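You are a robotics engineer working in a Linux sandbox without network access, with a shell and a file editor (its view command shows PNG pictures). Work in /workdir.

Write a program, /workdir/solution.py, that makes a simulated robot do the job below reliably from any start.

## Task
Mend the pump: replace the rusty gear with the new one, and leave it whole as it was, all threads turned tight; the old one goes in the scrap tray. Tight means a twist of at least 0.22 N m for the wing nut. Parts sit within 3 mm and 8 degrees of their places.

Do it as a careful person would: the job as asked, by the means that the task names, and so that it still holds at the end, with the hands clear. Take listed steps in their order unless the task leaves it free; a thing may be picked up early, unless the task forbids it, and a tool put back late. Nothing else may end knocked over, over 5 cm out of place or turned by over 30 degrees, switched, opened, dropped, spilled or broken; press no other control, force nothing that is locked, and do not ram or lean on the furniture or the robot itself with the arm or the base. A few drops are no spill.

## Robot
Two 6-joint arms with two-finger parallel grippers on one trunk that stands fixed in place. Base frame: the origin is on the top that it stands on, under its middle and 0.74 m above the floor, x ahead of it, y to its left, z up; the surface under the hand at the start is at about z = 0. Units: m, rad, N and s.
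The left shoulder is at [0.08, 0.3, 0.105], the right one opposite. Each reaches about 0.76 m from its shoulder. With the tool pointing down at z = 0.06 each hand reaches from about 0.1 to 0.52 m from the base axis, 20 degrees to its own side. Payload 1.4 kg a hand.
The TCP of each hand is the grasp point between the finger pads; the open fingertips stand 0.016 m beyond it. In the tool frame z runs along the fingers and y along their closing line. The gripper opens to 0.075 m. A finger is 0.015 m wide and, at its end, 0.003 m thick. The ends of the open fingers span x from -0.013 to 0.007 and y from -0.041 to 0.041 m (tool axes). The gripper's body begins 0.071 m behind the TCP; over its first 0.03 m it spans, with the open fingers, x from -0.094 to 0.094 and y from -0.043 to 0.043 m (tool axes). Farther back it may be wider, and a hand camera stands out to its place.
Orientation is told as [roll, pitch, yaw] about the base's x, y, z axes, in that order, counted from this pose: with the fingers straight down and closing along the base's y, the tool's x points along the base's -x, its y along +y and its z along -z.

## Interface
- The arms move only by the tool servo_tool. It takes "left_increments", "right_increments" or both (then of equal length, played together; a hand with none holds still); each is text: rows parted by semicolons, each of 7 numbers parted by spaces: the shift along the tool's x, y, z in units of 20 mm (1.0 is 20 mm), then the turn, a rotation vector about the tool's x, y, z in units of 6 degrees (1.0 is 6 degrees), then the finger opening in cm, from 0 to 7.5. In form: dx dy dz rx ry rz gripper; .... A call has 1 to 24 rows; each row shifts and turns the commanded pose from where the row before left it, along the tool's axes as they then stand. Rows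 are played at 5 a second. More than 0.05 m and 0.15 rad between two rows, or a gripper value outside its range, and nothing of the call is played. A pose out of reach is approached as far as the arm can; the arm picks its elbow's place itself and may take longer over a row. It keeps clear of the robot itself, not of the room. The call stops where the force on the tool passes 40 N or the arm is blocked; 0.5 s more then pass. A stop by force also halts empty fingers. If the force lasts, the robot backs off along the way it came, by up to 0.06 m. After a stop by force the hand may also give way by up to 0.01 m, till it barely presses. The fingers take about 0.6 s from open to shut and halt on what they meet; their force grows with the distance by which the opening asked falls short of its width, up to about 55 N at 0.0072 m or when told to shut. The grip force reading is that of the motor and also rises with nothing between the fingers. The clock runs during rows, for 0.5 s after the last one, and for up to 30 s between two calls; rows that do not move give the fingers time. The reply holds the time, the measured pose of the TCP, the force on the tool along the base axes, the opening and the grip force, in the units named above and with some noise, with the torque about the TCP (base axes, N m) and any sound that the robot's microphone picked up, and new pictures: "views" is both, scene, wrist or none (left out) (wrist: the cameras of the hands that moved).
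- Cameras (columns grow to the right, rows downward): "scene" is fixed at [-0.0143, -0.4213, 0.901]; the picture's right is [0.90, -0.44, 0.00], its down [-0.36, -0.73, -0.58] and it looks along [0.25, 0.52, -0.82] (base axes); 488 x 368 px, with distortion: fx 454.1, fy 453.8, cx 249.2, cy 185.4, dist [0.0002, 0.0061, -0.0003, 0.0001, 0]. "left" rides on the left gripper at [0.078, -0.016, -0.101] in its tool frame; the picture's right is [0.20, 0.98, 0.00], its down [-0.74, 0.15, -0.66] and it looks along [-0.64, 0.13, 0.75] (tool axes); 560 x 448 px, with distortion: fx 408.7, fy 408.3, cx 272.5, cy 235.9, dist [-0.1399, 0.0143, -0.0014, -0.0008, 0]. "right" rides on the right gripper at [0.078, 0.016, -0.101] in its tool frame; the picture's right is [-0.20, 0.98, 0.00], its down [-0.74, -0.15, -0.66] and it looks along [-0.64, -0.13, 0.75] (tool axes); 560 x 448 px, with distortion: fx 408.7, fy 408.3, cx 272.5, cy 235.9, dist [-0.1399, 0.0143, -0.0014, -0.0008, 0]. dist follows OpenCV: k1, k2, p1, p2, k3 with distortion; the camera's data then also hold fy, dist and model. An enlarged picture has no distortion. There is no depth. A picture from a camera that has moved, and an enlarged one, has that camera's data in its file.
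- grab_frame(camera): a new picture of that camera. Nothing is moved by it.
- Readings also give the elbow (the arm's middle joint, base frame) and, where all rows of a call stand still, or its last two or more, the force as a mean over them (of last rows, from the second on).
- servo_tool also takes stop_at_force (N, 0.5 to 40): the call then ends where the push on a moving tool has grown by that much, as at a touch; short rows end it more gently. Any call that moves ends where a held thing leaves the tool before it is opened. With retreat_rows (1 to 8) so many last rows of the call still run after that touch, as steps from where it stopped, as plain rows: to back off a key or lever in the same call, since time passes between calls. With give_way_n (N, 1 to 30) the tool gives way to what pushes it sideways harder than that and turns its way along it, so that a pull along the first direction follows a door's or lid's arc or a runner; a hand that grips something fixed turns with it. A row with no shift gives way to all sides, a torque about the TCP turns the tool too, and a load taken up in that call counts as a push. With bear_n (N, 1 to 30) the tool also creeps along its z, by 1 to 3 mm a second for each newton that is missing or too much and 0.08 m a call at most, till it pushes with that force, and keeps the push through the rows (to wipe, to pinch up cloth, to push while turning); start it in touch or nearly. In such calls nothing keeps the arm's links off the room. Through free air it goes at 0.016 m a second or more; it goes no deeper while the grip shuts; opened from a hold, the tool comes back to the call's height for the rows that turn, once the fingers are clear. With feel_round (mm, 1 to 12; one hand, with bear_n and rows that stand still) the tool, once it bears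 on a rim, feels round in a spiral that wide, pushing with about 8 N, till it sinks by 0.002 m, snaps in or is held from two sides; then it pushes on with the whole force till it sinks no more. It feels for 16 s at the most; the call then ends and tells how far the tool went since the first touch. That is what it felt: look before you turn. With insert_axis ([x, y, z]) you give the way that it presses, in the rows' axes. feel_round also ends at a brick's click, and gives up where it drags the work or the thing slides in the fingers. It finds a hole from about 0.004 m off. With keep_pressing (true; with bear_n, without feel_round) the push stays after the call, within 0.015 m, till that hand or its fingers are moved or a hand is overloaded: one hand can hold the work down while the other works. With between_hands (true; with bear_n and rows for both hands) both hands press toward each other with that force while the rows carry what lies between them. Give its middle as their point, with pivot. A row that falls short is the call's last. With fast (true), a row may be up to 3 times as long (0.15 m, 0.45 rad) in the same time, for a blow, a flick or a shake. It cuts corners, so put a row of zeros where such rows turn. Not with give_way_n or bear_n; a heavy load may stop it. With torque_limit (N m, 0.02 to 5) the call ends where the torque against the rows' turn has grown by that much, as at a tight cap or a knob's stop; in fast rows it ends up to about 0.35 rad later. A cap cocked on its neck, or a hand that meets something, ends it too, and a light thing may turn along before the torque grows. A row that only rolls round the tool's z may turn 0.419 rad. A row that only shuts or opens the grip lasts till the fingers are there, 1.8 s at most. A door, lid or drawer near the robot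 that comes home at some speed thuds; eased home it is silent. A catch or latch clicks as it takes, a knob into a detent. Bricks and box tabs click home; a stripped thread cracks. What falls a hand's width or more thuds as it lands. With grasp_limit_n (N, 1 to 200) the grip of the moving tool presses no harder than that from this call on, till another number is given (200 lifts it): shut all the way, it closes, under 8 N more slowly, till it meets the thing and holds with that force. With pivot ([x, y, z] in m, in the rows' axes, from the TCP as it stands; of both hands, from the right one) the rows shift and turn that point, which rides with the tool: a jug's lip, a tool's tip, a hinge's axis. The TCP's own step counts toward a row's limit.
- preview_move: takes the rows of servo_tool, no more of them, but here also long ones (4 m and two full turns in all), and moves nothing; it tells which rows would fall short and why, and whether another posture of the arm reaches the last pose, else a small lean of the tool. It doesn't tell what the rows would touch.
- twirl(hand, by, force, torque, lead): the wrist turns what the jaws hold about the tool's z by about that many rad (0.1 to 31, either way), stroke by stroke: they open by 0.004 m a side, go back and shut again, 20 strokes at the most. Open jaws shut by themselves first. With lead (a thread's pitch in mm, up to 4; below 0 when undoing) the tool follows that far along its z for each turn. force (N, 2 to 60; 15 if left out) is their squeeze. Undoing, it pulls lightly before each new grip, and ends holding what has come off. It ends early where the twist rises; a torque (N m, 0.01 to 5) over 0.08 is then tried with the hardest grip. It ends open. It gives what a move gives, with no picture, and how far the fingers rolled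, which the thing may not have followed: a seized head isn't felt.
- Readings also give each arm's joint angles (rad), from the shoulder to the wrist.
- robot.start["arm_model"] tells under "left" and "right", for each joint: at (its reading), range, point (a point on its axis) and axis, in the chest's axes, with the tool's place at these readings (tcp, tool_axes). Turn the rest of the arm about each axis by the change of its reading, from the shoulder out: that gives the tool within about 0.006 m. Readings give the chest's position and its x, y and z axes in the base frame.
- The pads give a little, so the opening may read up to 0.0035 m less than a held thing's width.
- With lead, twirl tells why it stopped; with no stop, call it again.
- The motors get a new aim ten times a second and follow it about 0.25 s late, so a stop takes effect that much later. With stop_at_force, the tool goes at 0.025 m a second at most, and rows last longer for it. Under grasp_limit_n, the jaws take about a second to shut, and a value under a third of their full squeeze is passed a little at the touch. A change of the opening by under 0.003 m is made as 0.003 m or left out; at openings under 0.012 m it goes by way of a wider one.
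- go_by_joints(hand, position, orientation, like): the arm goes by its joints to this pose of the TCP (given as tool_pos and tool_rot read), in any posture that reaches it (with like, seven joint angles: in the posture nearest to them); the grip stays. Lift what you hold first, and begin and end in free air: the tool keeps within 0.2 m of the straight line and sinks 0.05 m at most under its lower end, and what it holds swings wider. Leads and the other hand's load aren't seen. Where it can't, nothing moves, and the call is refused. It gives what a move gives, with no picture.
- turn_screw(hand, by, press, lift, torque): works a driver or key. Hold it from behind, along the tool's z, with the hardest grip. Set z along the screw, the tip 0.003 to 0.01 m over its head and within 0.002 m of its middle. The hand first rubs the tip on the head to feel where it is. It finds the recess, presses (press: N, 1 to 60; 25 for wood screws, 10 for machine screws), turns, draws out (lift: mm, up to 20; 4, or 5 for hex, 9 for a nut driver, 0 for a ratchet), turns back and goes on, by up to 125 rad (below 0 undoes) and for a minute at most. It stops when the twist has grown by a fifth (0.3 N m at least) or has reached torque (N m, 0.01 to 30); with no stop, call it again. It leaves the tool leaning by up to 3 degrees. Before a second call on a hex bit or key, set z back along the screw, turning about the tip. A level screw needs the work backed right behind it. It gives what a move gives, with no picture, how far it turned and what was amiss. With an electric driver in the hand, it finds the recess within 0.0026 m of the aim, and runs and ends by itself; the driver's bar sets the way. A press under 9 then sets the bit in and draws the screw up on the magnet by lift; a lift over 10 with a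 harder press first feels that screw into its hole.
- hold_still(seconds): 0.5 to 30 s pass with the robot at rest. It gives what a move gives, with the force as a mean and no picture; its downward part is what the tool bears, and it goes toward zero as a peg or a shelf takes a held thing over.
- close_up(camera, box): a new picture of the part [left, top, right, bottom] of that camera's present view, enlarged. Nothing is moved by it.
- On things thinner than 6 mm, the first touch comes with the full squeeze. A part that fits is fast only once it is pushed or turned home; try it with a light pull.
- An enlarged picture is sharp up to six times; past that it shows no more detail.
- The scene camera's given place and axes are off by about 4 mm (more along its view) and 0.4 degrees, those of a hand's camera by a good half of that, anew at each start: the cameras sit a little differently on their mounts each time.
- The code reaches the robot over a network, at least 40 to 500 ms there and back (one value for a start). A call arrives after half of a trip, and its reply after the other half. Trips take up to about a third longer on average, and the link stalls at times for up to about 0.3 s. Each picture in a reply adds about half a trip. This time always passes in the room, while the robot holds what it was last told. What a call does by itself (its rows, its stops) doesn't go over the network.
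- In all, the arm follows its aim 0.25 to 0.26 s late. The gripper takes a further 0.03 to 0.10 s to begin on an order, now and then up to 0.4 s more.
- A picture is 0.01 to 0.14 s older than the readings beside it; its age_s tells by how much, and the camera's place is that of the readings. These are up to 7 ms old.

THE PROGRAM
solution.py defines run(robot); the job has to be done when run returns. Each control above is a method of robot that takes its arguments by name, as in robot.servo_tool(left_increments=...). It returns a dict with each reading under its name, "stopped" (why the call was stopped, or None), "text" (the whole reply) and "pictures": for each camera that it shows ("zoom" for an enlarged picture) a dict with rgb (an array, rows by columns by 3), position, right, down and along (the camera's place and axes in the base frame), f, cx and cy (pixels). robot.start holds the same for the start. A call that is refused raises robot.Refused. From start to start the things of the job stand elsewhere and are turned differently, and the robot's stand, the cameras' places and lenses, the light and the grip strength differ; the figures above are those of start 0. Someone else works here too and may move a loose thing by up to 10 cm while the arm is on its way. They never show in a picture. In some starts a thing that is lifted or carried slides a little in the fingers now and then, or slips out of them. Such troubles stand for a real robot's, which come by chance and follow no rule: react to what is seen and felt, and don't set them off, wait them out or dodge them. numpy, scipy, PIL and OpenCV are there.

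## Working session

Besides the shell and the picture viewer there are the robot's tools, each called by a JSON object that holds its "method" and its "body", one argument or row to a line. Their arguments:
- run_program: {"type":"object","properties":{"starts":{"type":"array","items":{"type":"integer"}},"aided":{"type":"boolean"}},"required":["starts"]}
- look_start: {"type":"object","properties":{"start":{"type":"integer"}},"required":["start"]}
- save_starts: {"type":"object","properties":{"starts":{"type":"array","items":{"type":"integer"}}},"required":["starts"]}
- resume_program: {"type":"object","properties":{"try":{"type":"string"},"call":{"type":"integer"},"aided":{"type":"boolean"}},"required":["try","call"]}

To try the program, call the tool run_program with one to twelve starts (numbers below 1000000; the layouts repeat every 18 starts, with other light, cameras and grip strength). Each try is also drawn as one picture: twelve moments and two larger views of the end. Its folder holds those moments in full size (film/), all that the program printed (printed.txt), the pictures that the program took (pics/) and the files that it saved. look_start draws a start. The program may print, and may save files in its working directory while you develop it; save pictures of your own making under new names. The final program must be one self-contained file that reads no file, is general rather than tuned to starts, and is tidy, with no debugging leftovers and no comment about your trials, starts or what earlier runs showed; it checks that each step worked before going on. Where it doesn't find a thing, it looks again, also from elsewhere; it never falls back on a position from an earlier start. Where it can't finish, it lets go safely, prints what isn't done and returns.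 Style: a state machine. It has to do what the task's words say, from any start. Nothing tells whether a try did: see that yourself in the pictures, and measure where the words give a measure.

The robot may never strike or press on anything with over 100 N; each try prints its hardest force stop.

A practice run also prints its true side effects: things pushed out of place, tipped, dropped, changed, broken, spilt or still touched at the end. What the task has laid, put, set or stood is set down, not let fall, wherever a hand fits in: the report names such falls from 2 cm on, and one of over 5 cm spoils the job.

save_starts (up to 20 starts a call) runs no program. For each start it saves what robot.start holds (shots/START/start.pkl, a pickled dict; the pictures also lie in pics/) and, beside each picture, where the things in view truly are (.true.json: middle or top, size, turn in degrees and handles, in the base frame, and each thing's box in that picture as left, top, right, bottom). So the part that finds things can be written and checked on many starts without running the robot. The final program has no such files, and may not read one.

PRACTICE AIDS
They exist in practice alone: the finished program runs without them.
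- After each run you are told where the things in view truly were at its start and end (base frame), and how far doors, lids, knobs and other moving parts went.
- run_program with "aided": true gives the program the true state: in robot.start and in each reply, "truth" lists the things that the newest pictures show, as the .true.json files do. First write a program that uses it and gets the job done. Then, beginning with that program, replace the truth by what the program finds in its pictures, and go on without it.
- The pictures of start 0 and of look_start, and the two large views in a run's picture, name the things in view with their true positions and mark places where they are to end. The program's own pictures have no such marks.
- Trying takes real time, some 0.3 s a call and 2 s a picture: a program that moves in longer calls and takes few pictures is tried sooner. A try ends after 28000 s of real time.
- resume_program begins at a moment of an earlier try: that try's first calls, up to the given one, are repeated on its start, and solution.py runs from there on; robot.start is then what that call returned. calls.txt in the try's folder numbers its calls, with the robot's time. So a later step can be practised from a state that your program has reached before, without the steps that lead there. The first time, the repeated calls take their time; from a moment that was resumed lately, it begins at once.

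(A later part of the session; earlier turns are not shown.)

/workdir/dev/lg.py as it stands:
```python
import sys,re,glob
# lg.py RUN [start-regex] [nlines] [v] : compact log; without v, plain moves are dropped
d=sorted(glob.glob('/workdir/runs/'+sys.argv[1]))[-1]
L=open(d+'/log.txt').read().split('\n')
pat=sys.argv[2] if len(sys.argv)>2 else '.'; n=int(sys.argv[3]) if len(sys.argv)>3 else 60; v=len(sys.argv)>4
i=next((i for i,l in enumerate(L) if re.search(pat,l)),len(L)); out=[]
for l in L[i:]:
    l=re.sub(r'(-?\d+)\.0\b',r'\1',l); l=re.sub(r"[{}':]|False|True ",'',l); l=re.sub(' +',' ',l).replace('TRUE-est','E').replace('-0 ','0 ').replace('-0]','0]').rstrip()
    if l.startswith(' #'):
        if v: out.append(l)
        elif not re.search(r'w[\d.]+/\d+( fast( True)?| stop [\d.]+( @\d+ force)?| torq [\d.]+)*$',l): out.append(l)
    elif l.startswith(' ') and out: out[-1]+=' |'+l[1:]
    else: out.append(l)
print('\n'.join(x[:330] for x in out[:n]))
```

{"method": "run_program", "body": {
  "starts": [54,55,56,58,60,66,67,71],
  "aided": true
}}

```text
start 54: the program ran to its end; ended at 665 s after 245 calls; force stops 0; side effects: none; picture: runs/015_start54/film.png
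truly, at the start (base frame, m): drive gear middle [0.24, 0.135, 0.058], turned -90.0 degrees; wear plate middle [0.24, 0.12, 0.059], turned -90.0 degrees; pump cover middle [0.24, 0.12, 0.077], turned -90.0 degrees; thick washer middle [0.24, 0.182, 0.089], turned -90.0 degrees; thick washer middle [0.24, 0.058, 0.089], turned -90.0 degrees; wing nut middle [0.24, 0.182, 0.104], turned -90.0 degrees; wing nut middle [0.24, 0.058, 0.104], turned -90.0 degrees; scrap top [0.377, -0.161, 0.004], turned -117.0 degrees; pump leaflet middle [0.447, 0.208, 0.133], turned -81.0 degrees; scrap tray middle [0.377, -0.161, 0.018], turned -117.0 degrees; gear block middle [0.16, -0.145, 0.013], turned -90.0 degrees; wiper roll middle [0.54, 0.62, 0.095], turned -90.0 degrees
truly, at the end (base frame, m): drive gear middle [0.24, 0.135, 0.058], turned -90.0 degrees; new gear middle [0.277, 0.268, 0.033], turned -108.0 degrees; pump cover middle [0.236, 0.445, 0.014], turned 38.0 degrees; thick washer middle [0.276, 0.386, 0.004], turned -5.0 degrees; thick washer middle [0.236, -0.056, 0.004], turned -57.0 degrees; wing nut middle [0.117, 0.089, 0.01], turned -94.0 degrees; wing nut middle [0.138, 0.027, 0.01], turned -92.0 degrees; rusty gear middle [0.373, -0.161, 0.037], turned -140.0 degrees; scrap top [0.377, -0.16, 0.004], turned -117.0 degrees; gear block middle [0.16, -0.145, 0.013], turned -90.0 degrees; pump leaflet middle [0.447, 0.208, 0.133], turned -81.0 degrees; scrap tray middle [0.377, -0.16, 0.018], turned -117.0 degrees
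new gear: the hand has no clear way
new gear: the hand has no clear way
new gear: the hand has no clear way
new gear: the hand has no clear way
new gear: the hand has no clear way
new gear: the hand has no clear way
new gear: the hand has no clear way
new gear: the hand has no clear way
Not done: new gear to the pump, wear plate to the pump, cover to the pump, washer to the pump, washer to the pump, wing nut to the pump, wing nut to the pump

start 55: the program ran to its end; ended at 644 s after 216 calls; force stops 0; side effects: none; picture: runs/015_start55/film.png
truly, at the start (base frame, m): drive gear middle [0.34, 0.135, 0.058], turned -90.0 degrees; new gear middle [0.252, 0.019, 0.033], turned 174.0 degrees; wear plate middle [0.34, 0.12, 0.059], turned -90.0 degrees; pump cover middle [0.34, 0.12, 0.077], turned -90.0 degrees; thick washer middle [0.34, 0.182, 0.089], turned -90.0 degrees; thick washer middle [0.34, 0.058, 0.089], turned -90.0 degrees; wing nut middle [0.34, 0.182, 0.104], turned -90.0 degrees; wing nut middle [0.34, 0.058, 0.104], turned -90.0 degrees; scrap top [0.41, -0.156, 0.004], turned -93.0 degrees; scrap tray middle [0.41, -0.156, 0.018], turned -93.0 degrees; gear block middle [0.26, -0.145, 0.013], turned -90.0 degrees; pump leaflet middle [0.64, 0.008, 0.133], turned -88.0 degrees; wiper roll middle [0.64, 0.62, 0.095], turned -90.0 degrees
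truly, at the end (base frame, m): drive gear middle [0.34, 0.135, 0.058], turned -90.0 degrees; new gear middle [0.278, 0.025, 0.018], turned 71.0 degrees; wear plate middle [0.288, 0.341, 0.004], turned 9.0 degrees; pump cover middle [0.151, 0.084, 0.014], turned -66.0 degrees; thick washer middle [0.33, 0.282, 0.004], turned -64.0 degrees; thick washer middle [0.211, 0.146, 0.004], turned -65.0 degrees; wing nut middle [0.27, 0.24, 0.01], turned -137.0 degrees; wing nut middle [0.231, 0.085, 0.01], turned -102.0 degrees; rusty gear middle [0.34, 0.105, 0.05], turned -72.0 degrees; scrap top [0.41, -0.156, 0.004], turned -93.0 degrees; gear block middle [0.26, -0.145, 0.013], turned -90.0 degrees; scrap tray middle [0.41, -0.156, 0.018], turned -93.0 degrees
rusty gear: the rusty gear is not where it was
rusty gear: no hand can move it
rusty gear: no hand can move it
rusty gear: no hand can move it
rusty gear: no hand can move it
rusty gear: no hand can move it
rusty gear: no hand can move it
rusty gear: no hand can move it
Not done: rusty gear to the tray, new gear to the pump, wear plate to the pump, cover to the pump, washer to the pump, washer to the pump, wing nut to the pump, wing nut to the pump

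start 56: the program ran to its end; ended at 281 s after 82 calls; force stops 0; side effects: none; picture: runs/015_start56/film.png
truly, at the start (base frame, m): drive gear middle [0.34, 0.235, 0.058], turned -90.0 degrees; new gear middle [0.305, -0.041, 0.017], turned 69.0 degrees; wear plate middle [0.34, 0.22, 0.059], turned -90.0 degrees; pump cover middle [0.34, 0.22, 0.077], turned -90.0 degrees; thick washer middle [0.34, 0.282, 0.089], turned -90.0 degrees; thick washer middle [0.34, 0.158, 0.089], turned -90.0 degrees; wing nut middle [0.34, 0.282, 0.104], turned -90.0 degrees; wing nut middle [0.34, 0.158, 0.104], turned -90.0 degrees; pump leaflet middle [0.594, 0.219, 0.133], turned -85.0 degrees; scrap tray middle [0.393, -0.015, 0.018], turned -77.0 degrees; gear block middle [0.224, -0.052, 0.013], turned -101.0 degrees
truly, at the end (base frame, m): drive gear middle [0.34, 0.235, 0.058], turned -90.0 degrees; new gear middle [0.143, -0.02, 0.017], turned -16.0 degrees; wear plate middle [0.34, 0.22, 0.059], turned -90.0 degrees; pump cover middle [0.34, 0.22, 0.077], turned -90.0 degrees; thick washer middle [0.34, 0.282, 0.089], turned -90.0 degrees; thick washer middle [0.34, 0.158, 0.089], turned -90.0 degrees; wing nut middle [0.34, 0.282, 0.104], turned -90.0 degrees; wing nut middle [0.34, 0.158, 0.104], turned -90.0 degrees; scrap top [0.393, -0.015, 0.004], turned -77.0 degrees; gear block middle [0.224, -0.052, 0.013], turned -101.0 degrees; pump leaflet middle [0.594, 0.219, 0.133], turned -85.0 degrees; scrap tray middle [0.393, -0.015, 0.018], turned -77.0 degrees
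new gear: the new gear is not where it was
new gear: the new gear is not where it was
new gear: the new gear is not where it was
new gear: the new gear is not where it was
new gear: the new gear is not where it was
new gear: the new gear is not where it was
new gear: the new gear is not where it was
new gear: the new gear is not where it was
Not done: new gear to the pump, wing nut to the table, wing nut to the table, washer to the table, washer to the table, cover to the table, wear plate to the table, rusty gear to the tray, new gear to the pump, wing nut tight, wing nut tight

start 58: the program ran to its end; ended at 1119 s after 496 calls; force stops 0; side effects: none; picture: runs/015_start58/film.png
truly, at the start (base frame, m): new gear middle [0.161, 0.139, 0.033], turned 154.0 degrees; wear plate middle [0.34, 0.17, 0.059], turned -90.0 degrees; pump cover middle [0.34, 0.17, 0.077], turned -90.0 degrees; thick washer middle [0.34, 0.232, 0.089], turned -90.0 degrees; wing nut middle [0.34, 0.232, 0.104], turned -90.0 degrees; wing nut middle [0.34, 0.108, 0.104], turned -90.0 degrees; scrap top [0.404, -0.135, 0.004], turned -84.0 degrees; pump leaflet middle [0.576, 0.283, 0.133], turned -108.0 degrees; scrap tray middle [0.404, -0.135, 0.018], turned -84.0 degrees; gear block middle [0.26, -0.095, 0.013], turned -90.0 degrees; wiper roll middle [0.64, 0.67, 0.095], turned -90.0 degrees
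truly, at the end (base frame, m): drive gear middle [0.34, 0.185, 0.058], turned -90.0 degrees; wear plate middle [0.34, 0.17, 0.059], turned -90.0 degrees; pump cover middle [0.34, 0.17, 0.077], turned -90.0 degrees; thick washer middle [0.34, 0.231, 0.089], turned -102.0 degrees; thick washer middle [0.34, 0.108, 0.089], turned -110.0 degrees; wing nut middle [0.34, 0.232, 0.104], turned 44.0 degrees; wing nut middle [0.34, 0.108, 0.104], turned 25.0 degrees; rusty gear middle [0.406, -0.109, 0.037], turned -32.0 degrees; scrap top [0.404, -0.135, 0.004], turned -84.0 degrees; gear block middle [0.26, -0.095, 0.013], turned -90.0 degrees; scrap tray middle [0.404, -0.135, 0.018], turned -84.0 degrees; pump leaflet middle [0.576, 0.283, 0.133], turned -108.0 degrees
washer: it does not go down to its seat
The pump is mended, and the rusty gear is in the scrap tray.

start 60: the program ran to its end; ended at 1281 s after 417 calls; force stops 0; side effects: none; picture: runs/015_start60/film.png
truly, at the start (base frame, m): drive gear middle [0.34, 0.085, 0.058], turned -90.0 degrees; new gear middle [0.435, 0.035, 0.033], turned -17.0 degrees; wear plate middle [0.34, 0.07, 0.059], turned -90.0 degrees; pump cover middle [0.34, 0.07, 0.077], turned -90.0 degrees; thick washer middle [0.34, 0.132, 0.089], turned -90.0 degrees; thick washer middle [0.34, 0.008, 0.089], turned -90.0 degrees; wing nut middle [0.34, 0.132, 0.104], turned -90.0 degrees; wing nut middle [0.34, 0.008, 0.104], turned -90.0 degrees; scrap top [0.414, -0.174, 0.004], turned -95.0 degrees; scrap tray middle [0.414, -0.174, 0.018], turned -95.0 degrees; gear block middle [0.26, -0.195, 0.013], turned -90.0 degrees; pump leaflet middle [0.601, 0.131, 0.133], turned -86.0 degrees; wiper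 roll middle [0.64, 0.57, 0.095], turned -90.0 degrees
truly, at the end (base frame, m): drive gear middle [0.34, 0.085, 0.058], turned -90.0 degrees; new gear middle [0.435, 0.035, 0.033], turned -17.0 degrees; wear plate middle [0.326, 0.299, 0.004], turned -1.0 degrees; pump cover middle [0.201, 0.101, 0.014], turned -56.0 degrees; thick washer middle [0.304, 0.218, 0.004], turned -59.0 degrees; thick washer middle [0.18, -0.003, 0.004], turned 172.0 degrees; wing nut middle [0.383, 0.219, 0.01], turned -33.0 degrees; wing nut middle [0.24, -0.042, 0.01], turned -74.0 degrees; rusty gear middle [0.34, 0.055, 0.05], turned -72.0 degrees; scrap top [0.414, -0.174, 0.004], turned -95.0 degrees; gear block middle [0.26, -0.195, 0.013], turned -90.0 degrees; scrap tray middle [0.414, -0.174, 0.018], turned -95.0 degrees
rusty gear: the rusty gear is not where it was
rusty gear: the rusty gear is nowhere to be seen
rusty gear: the rusty gear is nowhere to be seen
rusty gear: the rusty gear is nowhere to be seen
rusty gear: the rusty gear is nowhere to be seen
rusty gear: the rusty gear is nowhere to be seen
rusty gear: the rusty gear is nowhere to be seen
rusty gear: the rusty gear is nowhere to be seen
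Not done: rusty gear to the tray, new gear to the pump, wear plate to the pump, cover to the pump, washer to the pump, washer to the pump, wing nut to the pump, wing nut to the pump

start 66: the program ran to its end; ended at 1133 s after 495 calls; force stops 0; side effects: none; picture: runs/015_start66/film.png
truly, at the start (base frame, m): drive gear middle [0.34, 0.035, 0.058], turned -90.0 degrees; new gear middle [0.37, -0.225, 0.033], turned 119.0 degrees; wear plate middle [0.34, 0.02, 0.059], turned -90.0 degrees; pump cover middle [0.34, 0.02, 0.077], turned -90.0 degrees; thick washer middle [0.34, 0.082, 0.089], turned -90.0 degrees; thick washer middle [0.34, -0.042, 0.089], turned -90.0 degrees; wing nut middle [0.34, 0.082, 0.104], turned -90.0 degrees; wing nut middle [0.34, -0.042, 0.104], turned -90.0 degrees; scrap top [0.165, 0.014, 0.004], turned 122.0 degrees; gear block middle [0.26, -0.245, 0.013], turned -90.0 degrees; pump leaflet middle [0.55, 0.137, 0.133], turned -82.0 degrees; wiper roll middle [0.64, 0.52, 0.095], turned -90.0 degrees; scrap tray middle [0.165, 0.014, 0.018], turned 122.0 degrees
truly, at the end (base frame, m): drive gear middle [0.34, 0.035, 0.058], turned -90.0 degrees; wear plate middle [0.34, 0.02, 0.059], turned -90.0 degrees; pump cover middle [0.34, 0.02, 0.077], turned -90.0 degrees; thick washer middle [0.34, 0.082, 0.089], turned -163.0 degrees; thick washer middle [0.34, -0.043, 0.089], turned -94.0 degrees; wing nut middle [0.34, 0.082, 0.104], turned 22.0 degrees; wing nut middle [0.34, -0.042, 0.104], turned -89.0 degrees; rusty gear middle [0.165, 0.018, 0.037], turned -66.0 degrees; scrap top [0.165, 0.014, 0.004], turned 122.0 degrees; gear block middle [0.26, -0.245, 0.013], turned -90.0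 degrees; scrap tray middle [0.165, 0.014, 0.018], turned 122.0 degrees; pump leaflet middle [0.55, 0.137, 0.133], turned -82.0 degrees
washer: the washer is not where it was
wing nut: the thread did not take
The pump is mended, and the rusty gear is in the scrap tray.

start 67: the program ran to its end; ended at 591 s after 248 calls; force stops 0; side effects: none; picture: runs/015_start67/film.png
truly, at the start (base frame, m): drive gear middle [0.336, 0.067, 0.058], turned -135.0 degrees; new gear middle [0.429, 0.023, 0.033], turned -29.0 degrees; wear plate middle [0.325, 0.057, 0.059], turned -135.0 degrees; pump cover middle [0.325, 0.057, 0.077], turned -135.0 degrees; thick washer middle [0.369, 0.1, 0.089], turned -135.0 degrees; thick washer middle [0.281, 0.013, 0.089], turned -135.0 degrees; wing nut middle [0.369, 0.1, 0.104], turned -135.0 degrees; wing nut middle [0.281, 0.013, 0.104], turned -135.0 degrees; scrap top [0.256, -0.12, 0.004], turned -4.0 degrees; scrap tray middle [0.256, -0.12, 0.018], turned -4.0 degrees; pump leaflet middle [0.534, -0.145, 0.133], turned -135.0 degrees; gear block middle [0.081, -0.074, 0.013], turned -135.0 degrees
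truly, at the end (base frame, m): drive gear middle [0.336, 0.067, 0.058], turned -135.0 degrees; new gear middle [0.295, -0.313, 0.033], turned -120.0 degrees; wear plate middle [0.31, 0.367, 0.004], turned 14.0 degrees; pump cover middle [0.388, 0.267, 0.014], turned -6.0 degrees; thick washer middle [0.288, 0.187, 0.004], turned -3.0 degrees; thick washer middle [0.189, 0.09, 0.004], turned -176.0 degrees; wing nut middle [0.35, 0.208, 0.01], turned -3.0 degrees; wing nut middle [0.17, 0.025, 0.01], turned -91.0 degrees; rusty gear middle [0.253, -0.124, 0.037], turned -119.0 degrees; scrap top [0.256, -0.12, 0.004], turned -4.0 degrees; scrap tray middle [0.256, -0.12, 0.018], turned -4.0 degrees; gear block middle [0.081, -0.074, 0.013], turned -135.0 degrees; pump leaflet middle [0.534, -0.145, 0.133], turned -135.0 degrees
rusty gear: the hand has no clear way
rusty gear: the hand has no clear way
rusty gear: the hand has no clear way
new gear: the hand has no clear way
new gear: the hand has no clear way
new gear: the hand has no clear way
new gear: the hand has no clear way
new gear: the hand has no clear way
new gear: the hand has no clear way
new gear: the hand has no clear way
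new gear: the hand has no clear way
new gear: the new gear is not where it was
Not done: new gear to the pump, wear plate to the pump, cover to the pump, washer to the pump, washer to the pump, wing nut to the pump, wing nut to the pump

start 71: the program ran to its end; ended at 1048 s after 470 calls; force stops 0; side effects: none; picture: runs/015_start71/film.png
truly, at the start (base frame, m): drive gear middle [0.29, 0.085, 0.058], turned -90.0 degrees; new gear middle [0.385, -0.01, 0.033], turned 82.0 degrees; wear plate middle [0.29, 0.07, 0.059], turned -90.0 degrees; pump cover middle [0.29, 0.07, 0.077], turned -90.0 degrees; thick washer middle [0.29, 0.132, 0.089], turned -90.0 degrees; thick washer middle [0.29, 0.008, 0.089], turned -90.0 degrees; wing nut middle [0.29, 0.132, 0.104], turned -90.0 degrees; wing nut middle [0.29, 0.008, 0.104], turned -90.0 degrees; scrap tray middle [0.344, -0.18, 0.018], turned -111.0 degrees; gear block middle [0.21, -0.195, 0.013], turned -90.0 degrees; pump leaflet middle [0.586, -0.018, 0.133], turned -92.0 degrees; wiper roll middle [0.59, 0.57, 0.095], turned -90.0 degrees
truly, at the end (base frame, m): drive gear middle [0.29, 0.085, 0.058], turned -90.0 degrees; wear plate middle [0.29, 0.07, 0.059], turned -90.0 degrees; pump cover middle [0.29, 0.07, 0.077], turned -90.0 degrees; thick washer middle [0.29, 0.132, 0.089], turned -85.0 degrees; thick washer middle [0.29, 0.008, 0.089], turned -114.0 degrees; wing nut middle [0.29, 0.132, 0.104], turned 21.0 degrees; wing nut middle [0.29, 0.008, 0.104], turned -71.0 degrees; rusty gear middle [0.347, -0.182, 0.037], turned -141.0 degrees; scrap top [0.344, -0.18, 0.004], turned -111.0 degrees; gear block middle [0.21, -0.195, 0.013], turned -90.0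 degrees; scrap tray middle [0.344, -0.18, 0.018], turned -111.0 degrees; wiper roll middle [0.59, 0.57, 0.095], turned -90.0 degrees
The pump is mended, and the rusty gear is in the scrap tray.
```

```bash
cd /workdir; python3 dev/lg.py 015_start71 'CHOOSE wear plate table' 70
```

```text
CHOOSE wear plate table E[3 -1.5 0.5] dy0 tilt0/1
APPROACH rusty gear tray |sight 0.60/661 [2 -1.1 -2.3 0.2 0 0] |spot rusty gear 0.56/188 [0.1 -0.2 0 0 0 17.8]
TAKE rusty gear tray E[0 0 0.1] dy0 tilt0/0 |sight 0.60/454 [0.8 -0.4 -0.8 0 0 0] |spot rusty gear 0.38/42 [0 -0.1 -0.2 0 0 -0.6]
LIFT rusty gear tray E[0 0 0.1] dy1 tilt0/0 |inhand 0.21/227 0.48/217 [-1.7 0.2 0.2 -0.2 -1.1 -0.7] E[0.5 -0.8 0.2] dy0 tilt1/2
CARRY rusty gear tray E[0.5 -0.8 0.2] dy0 tilt1/2 |spot scrap tray 0.58/102 [-5.1 1.8 -2.5 -0.5 0.6 1.1]
SET_DOWN rusty gear tray E[2 1.9 2.3] dy0 tilt1/1 |inhand 0.11/220 0.55/218 [-0.6 -0.1 0.4 0 -0.5 0] E[1.6 1.9 2.6] dy0 tilt1/1
RELEASE rusty gear tray E[2.1 1.6 2.7] dy0 tilt1/0 |spot rusty gear 0.53/288 [-1.2 0.8 -1.1 -0.2 0 0.3]
CHOOSE rusty gear tray E[3 1.5 1.6] dy0 tilt0/0
APPROACH new gear pump E[3.4 -2.2 0.6] dy1 tilt0/0 |spot new gear 0.50/284 [2.9 -1.5 0.2 -0.1 0 1] |spot new gear 0.37/298 [-0.4 0.4 0.1 -0.1 0.2 0.2]
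TAKE new gear pump E[0.7 -1.3 0.4] dy0 tilt0/0 |spot new gear 0.29/219 [-0.6 -1.8 0.3 -0.2 0 -0.4]
LIFT new gear pump E[0.4 0.4 1.2] dy0 tilt0/0 |inhand 0.02/204 0.45/208 [-1.4 0.2 -0.9 -0.1 -0.4 0.3] E[2 0.7 0.4] dy1 tilt0/1
CARRY new gear pump E[2 0.7 0.4] dy1 tilt0/1
INSERT new gear pump E[-0.9 -0.7 0] dy0 tilt0/0 |sight 0.53/463 [-0.2 -0.7 -0.7 -0.1 -0.2 0.1] |inhand -0.02/205 0.41/206 [0.2 0 -0.4 0 0 -0.7] E[-0.8 -0.2 0.3] dy-1 tilt0/0 |sight 0.51/492 [0.7 0.6 -0.4 0 -0.1 0.2] |inhand -0.01/181 0.35/182 [0.2 -0.1 -0.3 0 0 0] E[0.3 0.4 0.3] dy0 tilt1/0
RELEASE new gear pump E[0.1 1.4 0.9] dy0 tilt0/0 |sight 0.53/551 [0.8 0.4 -0.4 0 -0.2 0.1] |spot new gear 0.60/172 [0.1 0.1 0.6 -0.1 0 -0.3]
CHOOSE new gear pump E[0 0 0.1] dy0 tilt0/0
APPROACH wear plate pump E[3 -1.5 0.5] dy0 tilt0/1 |spot wear plate 0.64/337 [-0.3 2.2 0.5 0.2 1 0.2] |spot wear plate 0.61/344 [0.5 -0.7 -0.9 -0.1 0.9 -0.1]
TAKE wear plate pump E[2.8 -3 0.9] dy0 tilt0/1 |spot wear plate 0.60/356 [0.1 -1.4 -1.4 -0.2 0.5 -0.1]
LIFT wear plate pump E[2.6 -1.6 1.4] dy0 tilt0/1 |inhand 0.53/323 0.53/322 [-0.5 0.1 0.4 -0.1 0.4 -0.1] E[2.5 -0.9 1.1] dy0 tilt1/0
CARRY wear plate pump E[2.5 -0.9 1.1] dy0 tilt1/0 |sight 0.53/390 [-0.5 -0.4 -0.5 0 0.3 -0.1]
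INSERT wear plate pump E[1.1 -1.1 -0.1] dy0 tilt2/1 |sight 0.60/91 [0.9 -0.1 -0.2 0 -0.2 0.2] |inhand 0.40/319 0.40/318 [0 0 0.2 0 -0.8 0.2] E[0.1 -1 0.3] dy0 tilt2/2 |sight 0.54/96 [0.1 0.1 0 0 0 0] |inhand 0.41/324 0.41/324 [-0.3 0 0.1 -0.1 0 0] E[-0.2 -1.4 -0.4] dy0 tilt1/0
RELEASE wear plate pump E[0.2 0.1 0.7] dy0 tilt1/0 |sight 0.55/490 [0.3 -0.3 -0.4 0.1 0 0.1] |spot wear plate 0.55/278 [0 0.4 0.1 -0.3 0 -0.1]
CHOOSE wear plate pump E[0 0 -0.1] dy0 tilt0/0
APPROACH cover pump E[1.4 2.7 -0.3] dy0 tilt0/0 |spot cover 0.74/267 [0.2 0.5 0.9 -0.1 -0.2 0.1] |spot cover 0.72/287 [0.8 -0.4 0.4 -0.1 0 0.2]
TAKE cover pump E[0.4 2.6 0.1] dy0 tilt0/0 |spot cover 0.64/293 [-0.5 -0.7 0.3 -0.2 0 -0.1]
LIFT cover pump E[1 3.3 0.2] dy0 tilt0/0 |inhand 0.69/238 0.69/238 [0.1 0 0 0 -0.1 0.1] E[1 2.4 -1.6] dy0 tilt1/1
CARRY cover pump E[1 2.4 -1.6] dy0 tilt1/1 |sight 0.61/205 [0 0 -0.3 -0.1 0.1 0.2]
INSERT cover pump E[0.4 -0.7 0.3] dy0 tilt0/1 |sight 0.65/17 [0 0 0 0 0 0] |inhand 0.67/240 0.67/240 [-0.3 0.1 0.2 0 -0.1 0] E[0.3 -0.4 0.5] dy0 tilt0/1 |sight 0.00/0 [0 0 0 0 0 0] |inhand 0.65/240 0.65/240 [0 0 0 0.1 0.1 0] E[-0.5 -0.1 -0.2] dy0 tilt0/0
RELEASE cover pump E[0.2 0 0.8] dy0 tilt0/0 |sight 0.59/333 [0.4 0.4 0.3 0 -0.3 0] |spot cover 0.61/234 [0.1 -0.1 -0.1 0 0 0.1]
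CHOOSE cover pump E[0 0 0.5] dy0 tilt0/0
APPROACH washer pump E[1.8 -1.1 1.2] dy0 tilt0/0 |spot washer 0.57/115 [-1.3 1.7 -0.6 0 0 2.4] |spot washer 0.52/122 [-0.1 -0.2 -0.9 0 0 -1.2]
TAKE washer pump E[3.2 -2.6 0.9] dy0 tilt0/0 |spot washer 0.41/122 [-0.4 -1.2 -0.9 0 0 -0.1]
LIFT washer pump E[3.6 -2.4 0.9] dy0 tilt1/0 |inhand 0.38/77 0.48/81 [-2.1 0.1 2.2 0 5.9 0] E[0.9 -1.3 3.3] dy0 tilt1/6
CARRY washer pump E[0.9 -1.3 3.3] dy0 tilt1/6
INSERT washer pump E[-1.7 -0.7 1.7] dy0 tilt6/0 |sight 0.57/522 [-0.3 -1.3 0.5 -0.3 0.2 -0.1] |inhand 0.55/81 0.55/82 [-0.2 0 0.3 0 0.2 0] E[-1.5 0.9 1.5] dy0 tilt6/1 |sight 0.57/526 [0.6 0.4 0.4 0 0 0.1] |inhand 0.55/81 0.55/82 [-0.2 0 0.3 0 0.2 0] E[-1 1.5 2.4] dy0 tilt6/0
RELEASE washer pump E[-1 1.5 3] dy0 tilt6/0 |sight 0.57/599 [0.4 -0.1 0.5 -0.1 0 0] |spot washer 0.61/124 [0.2 -0.1 -0.4 0 0 -0.2]
CHOOSE washer pump E[0 0 0] dy0 tilt0/0
APPROACH washer pump E[1.7 -4.2 -0.8] dy0 tilt0/0 |spot washer 0.61/122 [0.7 0.3 0.4 0 0 -0.7] |spot washer 0.59/122 [-0.4 0.6 0 0 0 -0.4]
TAKE washer pump E[1.4 -5 0] dy0 tilt0/0 |spot washer 0.51/125 [0 0.1 0.1 -0.1 0 0.7]
LIFT washer pump E[2.4 -5.1 -0.1] dy0 tilt0/0 |inhand 0.49/76 0.66/77 [-0.6 -0.3 1.3 0 -3.2 0] E[1.5 -5 0.5] dy0 tilt0/3
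CARRY washer pump E[1.5 -5 0.5] dy0 tilt0/3
INSERT washer pump E[-0.6 2.5 4.6] dy0 tilt2/1 |sight 0.63/249 [0.1 0.5 0.9 0.2 -0.5 0.1] |inhand 0.56/77 0.51/76 [-0.1 -0.1 0.2 0 0.2 0] E[-0.9 2.1 3.9] dy0 tilt2/1 |sight 0.62/254 [-0.2 0.1 0.1 0.1 -0.2 0] |inhand 0.56/78 0.52/77 [-0.1 0 0.1 0 0.1 0] E[-1.2 2.2 3.5] dy0 tilt3/0
 #311 r t687 n2 [290.2 1.4 100.6] y-37.3 t6.6 lag[6 1 3.3] F[2.5 1.9 4.4] Tz0.01 w20.6/15 bear 10, feel 5 @2 it sank and bears again, or is held from two sides the right tool went since the first touch [0.0016, -0.0025, -0.0157]
RELEASE washer pump E[-1 2.4 4.9] dy0 tilt2/0 |sight 0.60/369 [1.4 -0.1 0.6 0.2 -0.4 -0.3] |spot washer 0.64/122 [0.4 -0.4 -0.6 0 0 1.4]
CHOOSE washer pump E[0 0 0] dy0 tilt0/0
APPROACH wing nut pump E[1.2 -0.5 0.2] dy0 tilt0/0 |spot wing nut 0.59/155 [0.4 0.9 0.1 0 -0.1 -0.7] |spot wing nut 0.58/161 [-0.7 0.4 0.1 0 0 1.2]
TAKE wing nut pump E[1.5 -1.7 -0.2] dy0 tilt0/0 |spot wing nut 0.53/146 [-0.3 -0.7 -0.5 0.1 0 -1.1]
LIFT wing nut pump E[0.8 -1 0.4] dy1 tilt0/0 |inhand 0.12/133 0.52/113 [-0.4 -0.2 0.1 0.1 0.1 0.4] E[0.8 -0.1 -0.2] dy1 tilt0/0
CARRY wing nut pump E[0.8 -0.1 -0.2] dy1 tilt0/0
INSERT wing nut pump E[-1.1 0.3 -0.5] dy2 tilt1/1 |sight 0.54/345 [-0.8 -1.3 0.3 -0.1 -0.2 0.1] |inhand 0.11/129 0.41/127 [-0.4 0 0 -0.2 -0.2 -0.7] E[-0.6 1.4 -1] dy1 tilt1/0 |sight 0.53/348 [-0.4 -0.1 0.7 0 -0.1 0.1] |inhand 0.10/131 0.39/127 [-0.1 0 0.1 0 -0.1 0.1] E[-0.4 1.4 -1.1] dy1 tilt1/0
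START_THREAD wing nut pump E[0.2 1.1 -0.4] dy0 tilt1/0
RELEASE wing nut pump E[0.7 -0.3 1.5] dy2 tilt0/0 |sight 0.57/393 [1.2 -1 0.3 0 0.1 0] |spot wing nut 0.51/153 [0.2 -0.4 0.2 0 0 2.6]
CHOOSE wing nut pump E[0 0 1] dy0 tilt0/0
APPROACH wing nut tight E[0 0 1] dy0 tilt0/0 |sight 0.59/487 [-0.9 -0.1 0 0.1 0.2 -0.1] |spot wing nut 0.65/156 [0.1 -0.6 -0.5 0 0 -0.7]
TAKE wing nut tight E[0 0 1] dy1 tilt0/0 |sight 0.56/483 [-0.4 -0.3 0 0.1 0.1 -0.1] |spot wing nut 0.54/177 [0.3 -0.3 -0.4 -0.1 -0.1 -0.3]
TIGHTEN wing nut tight E[0 0 1] dy1 tilt0/0 |sight 0.56/337 [-0.7 -1.5 0.6 0 -0.4 -0.1]
 #358 l t758 n11 [289.9 126.4 117.9] y-126.2 t0.7 lag[-0.6 -1.7 1] F[0.9 -2.3 4.9] Tz0.03 w14.8/9 fast True, torq 0.25
 #360 l t765 n11 [290.5 127.2 117.6] y-125.8 t0.2 lag[0.2 -0.2 0.9] F[3.5 -1.3 3.4] Tz0.05 w14.8/9 fast True, torq 0.25
 #362 l t772 n11 [290.9 127.4 117.1] y-125.9 t0.3 lag[0.6 0 1.1] F[3.8 -1.3 3.7] Tz0.08 w14.8/9 fast True, torq 0.25
 #364 l t780 n11 [290.5 128 116.7] y-125.8 t0.2 lag[0.2 0.6 1.4] F[1.3 -0.4 0.4] Tz0.05 w14.8/9 fast True, torq 0.25
 #366 l t787 n11 [290.8 128 116.1] y-125.9 t0.4 lag[0.5 0.6 1.3] F[-1.1 1.5 0.3] Tz0.09 w14.8/9 fast True, torq 0.25
 #368 l t794 n11 [290.7 127.7 115.5] y-125.7 t0.4 lag[0.4 0.3 1.3] F[3.7 -0.9 3.6] Tz0.06 w14.5/9 fast True, torq 0.25
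 #370 l t801 n11 [290.7 128.2 115.5] y-125.8 t0.8 lag[0.5 0.8 2] F[3.9 -2 2.8] Tz0.07 w14.5/9 fast True, torq 0.25
 #372 l t812 n24 [290.4 127.9 114.7] y-125.4 t0.7 lag[0.2 0.5 1.9] F[1.4 -2.3 1.3] Tz0.10 w14.5/9 fast , torq 0.15
 #374 l t822 n24 [290.9 127.9 113.8] y-125.9 t1 lag[0.7 0.5 1.6] F[2.8 0.5 2.6] Tz0.08 w14.5/9 fast , torq 0.15
 #376 l t832 n24 [291 128.2 113.2] y-125.7 t1.3 lag[0.7 0.8 1.6] F[3.3 0.2 1.1] Tz0.02 w14.5/9 fast , torq 0.15
 #378 l t842 n24 [291.5 129.1 112.5] y-125.7 t1.7 lag[1.2 1.7 1.6] F[4.4 -0.4 3] Tz0.06 w14.5/9 fast , torq 0.15
 #380 l t849 n24 [285.1 125.1 110.9] y20.6 t0.6 lag[-8.4 2.1 0.1] F[3.1 -0.2 3] Tz-0.12 w14.8/9 fast , torq 0.15 @6 the torque grew by the amount asked
RELEASE wing nut tight E[0 0 1.1] dy27 tilt0/0
 #391 l t863 n2 [284.4 126.5 111] y-2.8 t0.9 lag[-8.4 2.1 0.1] F[-0.2 0.2 0.3] Tz0.06 w47.8/48 left hand out of reach, approached as far as the arm can row 1 (row 1 the arm cant take that pose from this posture; short by 0 m and 0.052 rad) |sight 0.62/559 [1 0.1 0.7 -0.2 -0.1 0.3] |spot wing nut 0.64/161 [-0.1 -0.5 0.1 0 0 28.1]
CHOOSE wing nut tight E[0 0 0.9] dy-1 tilt0/0
```

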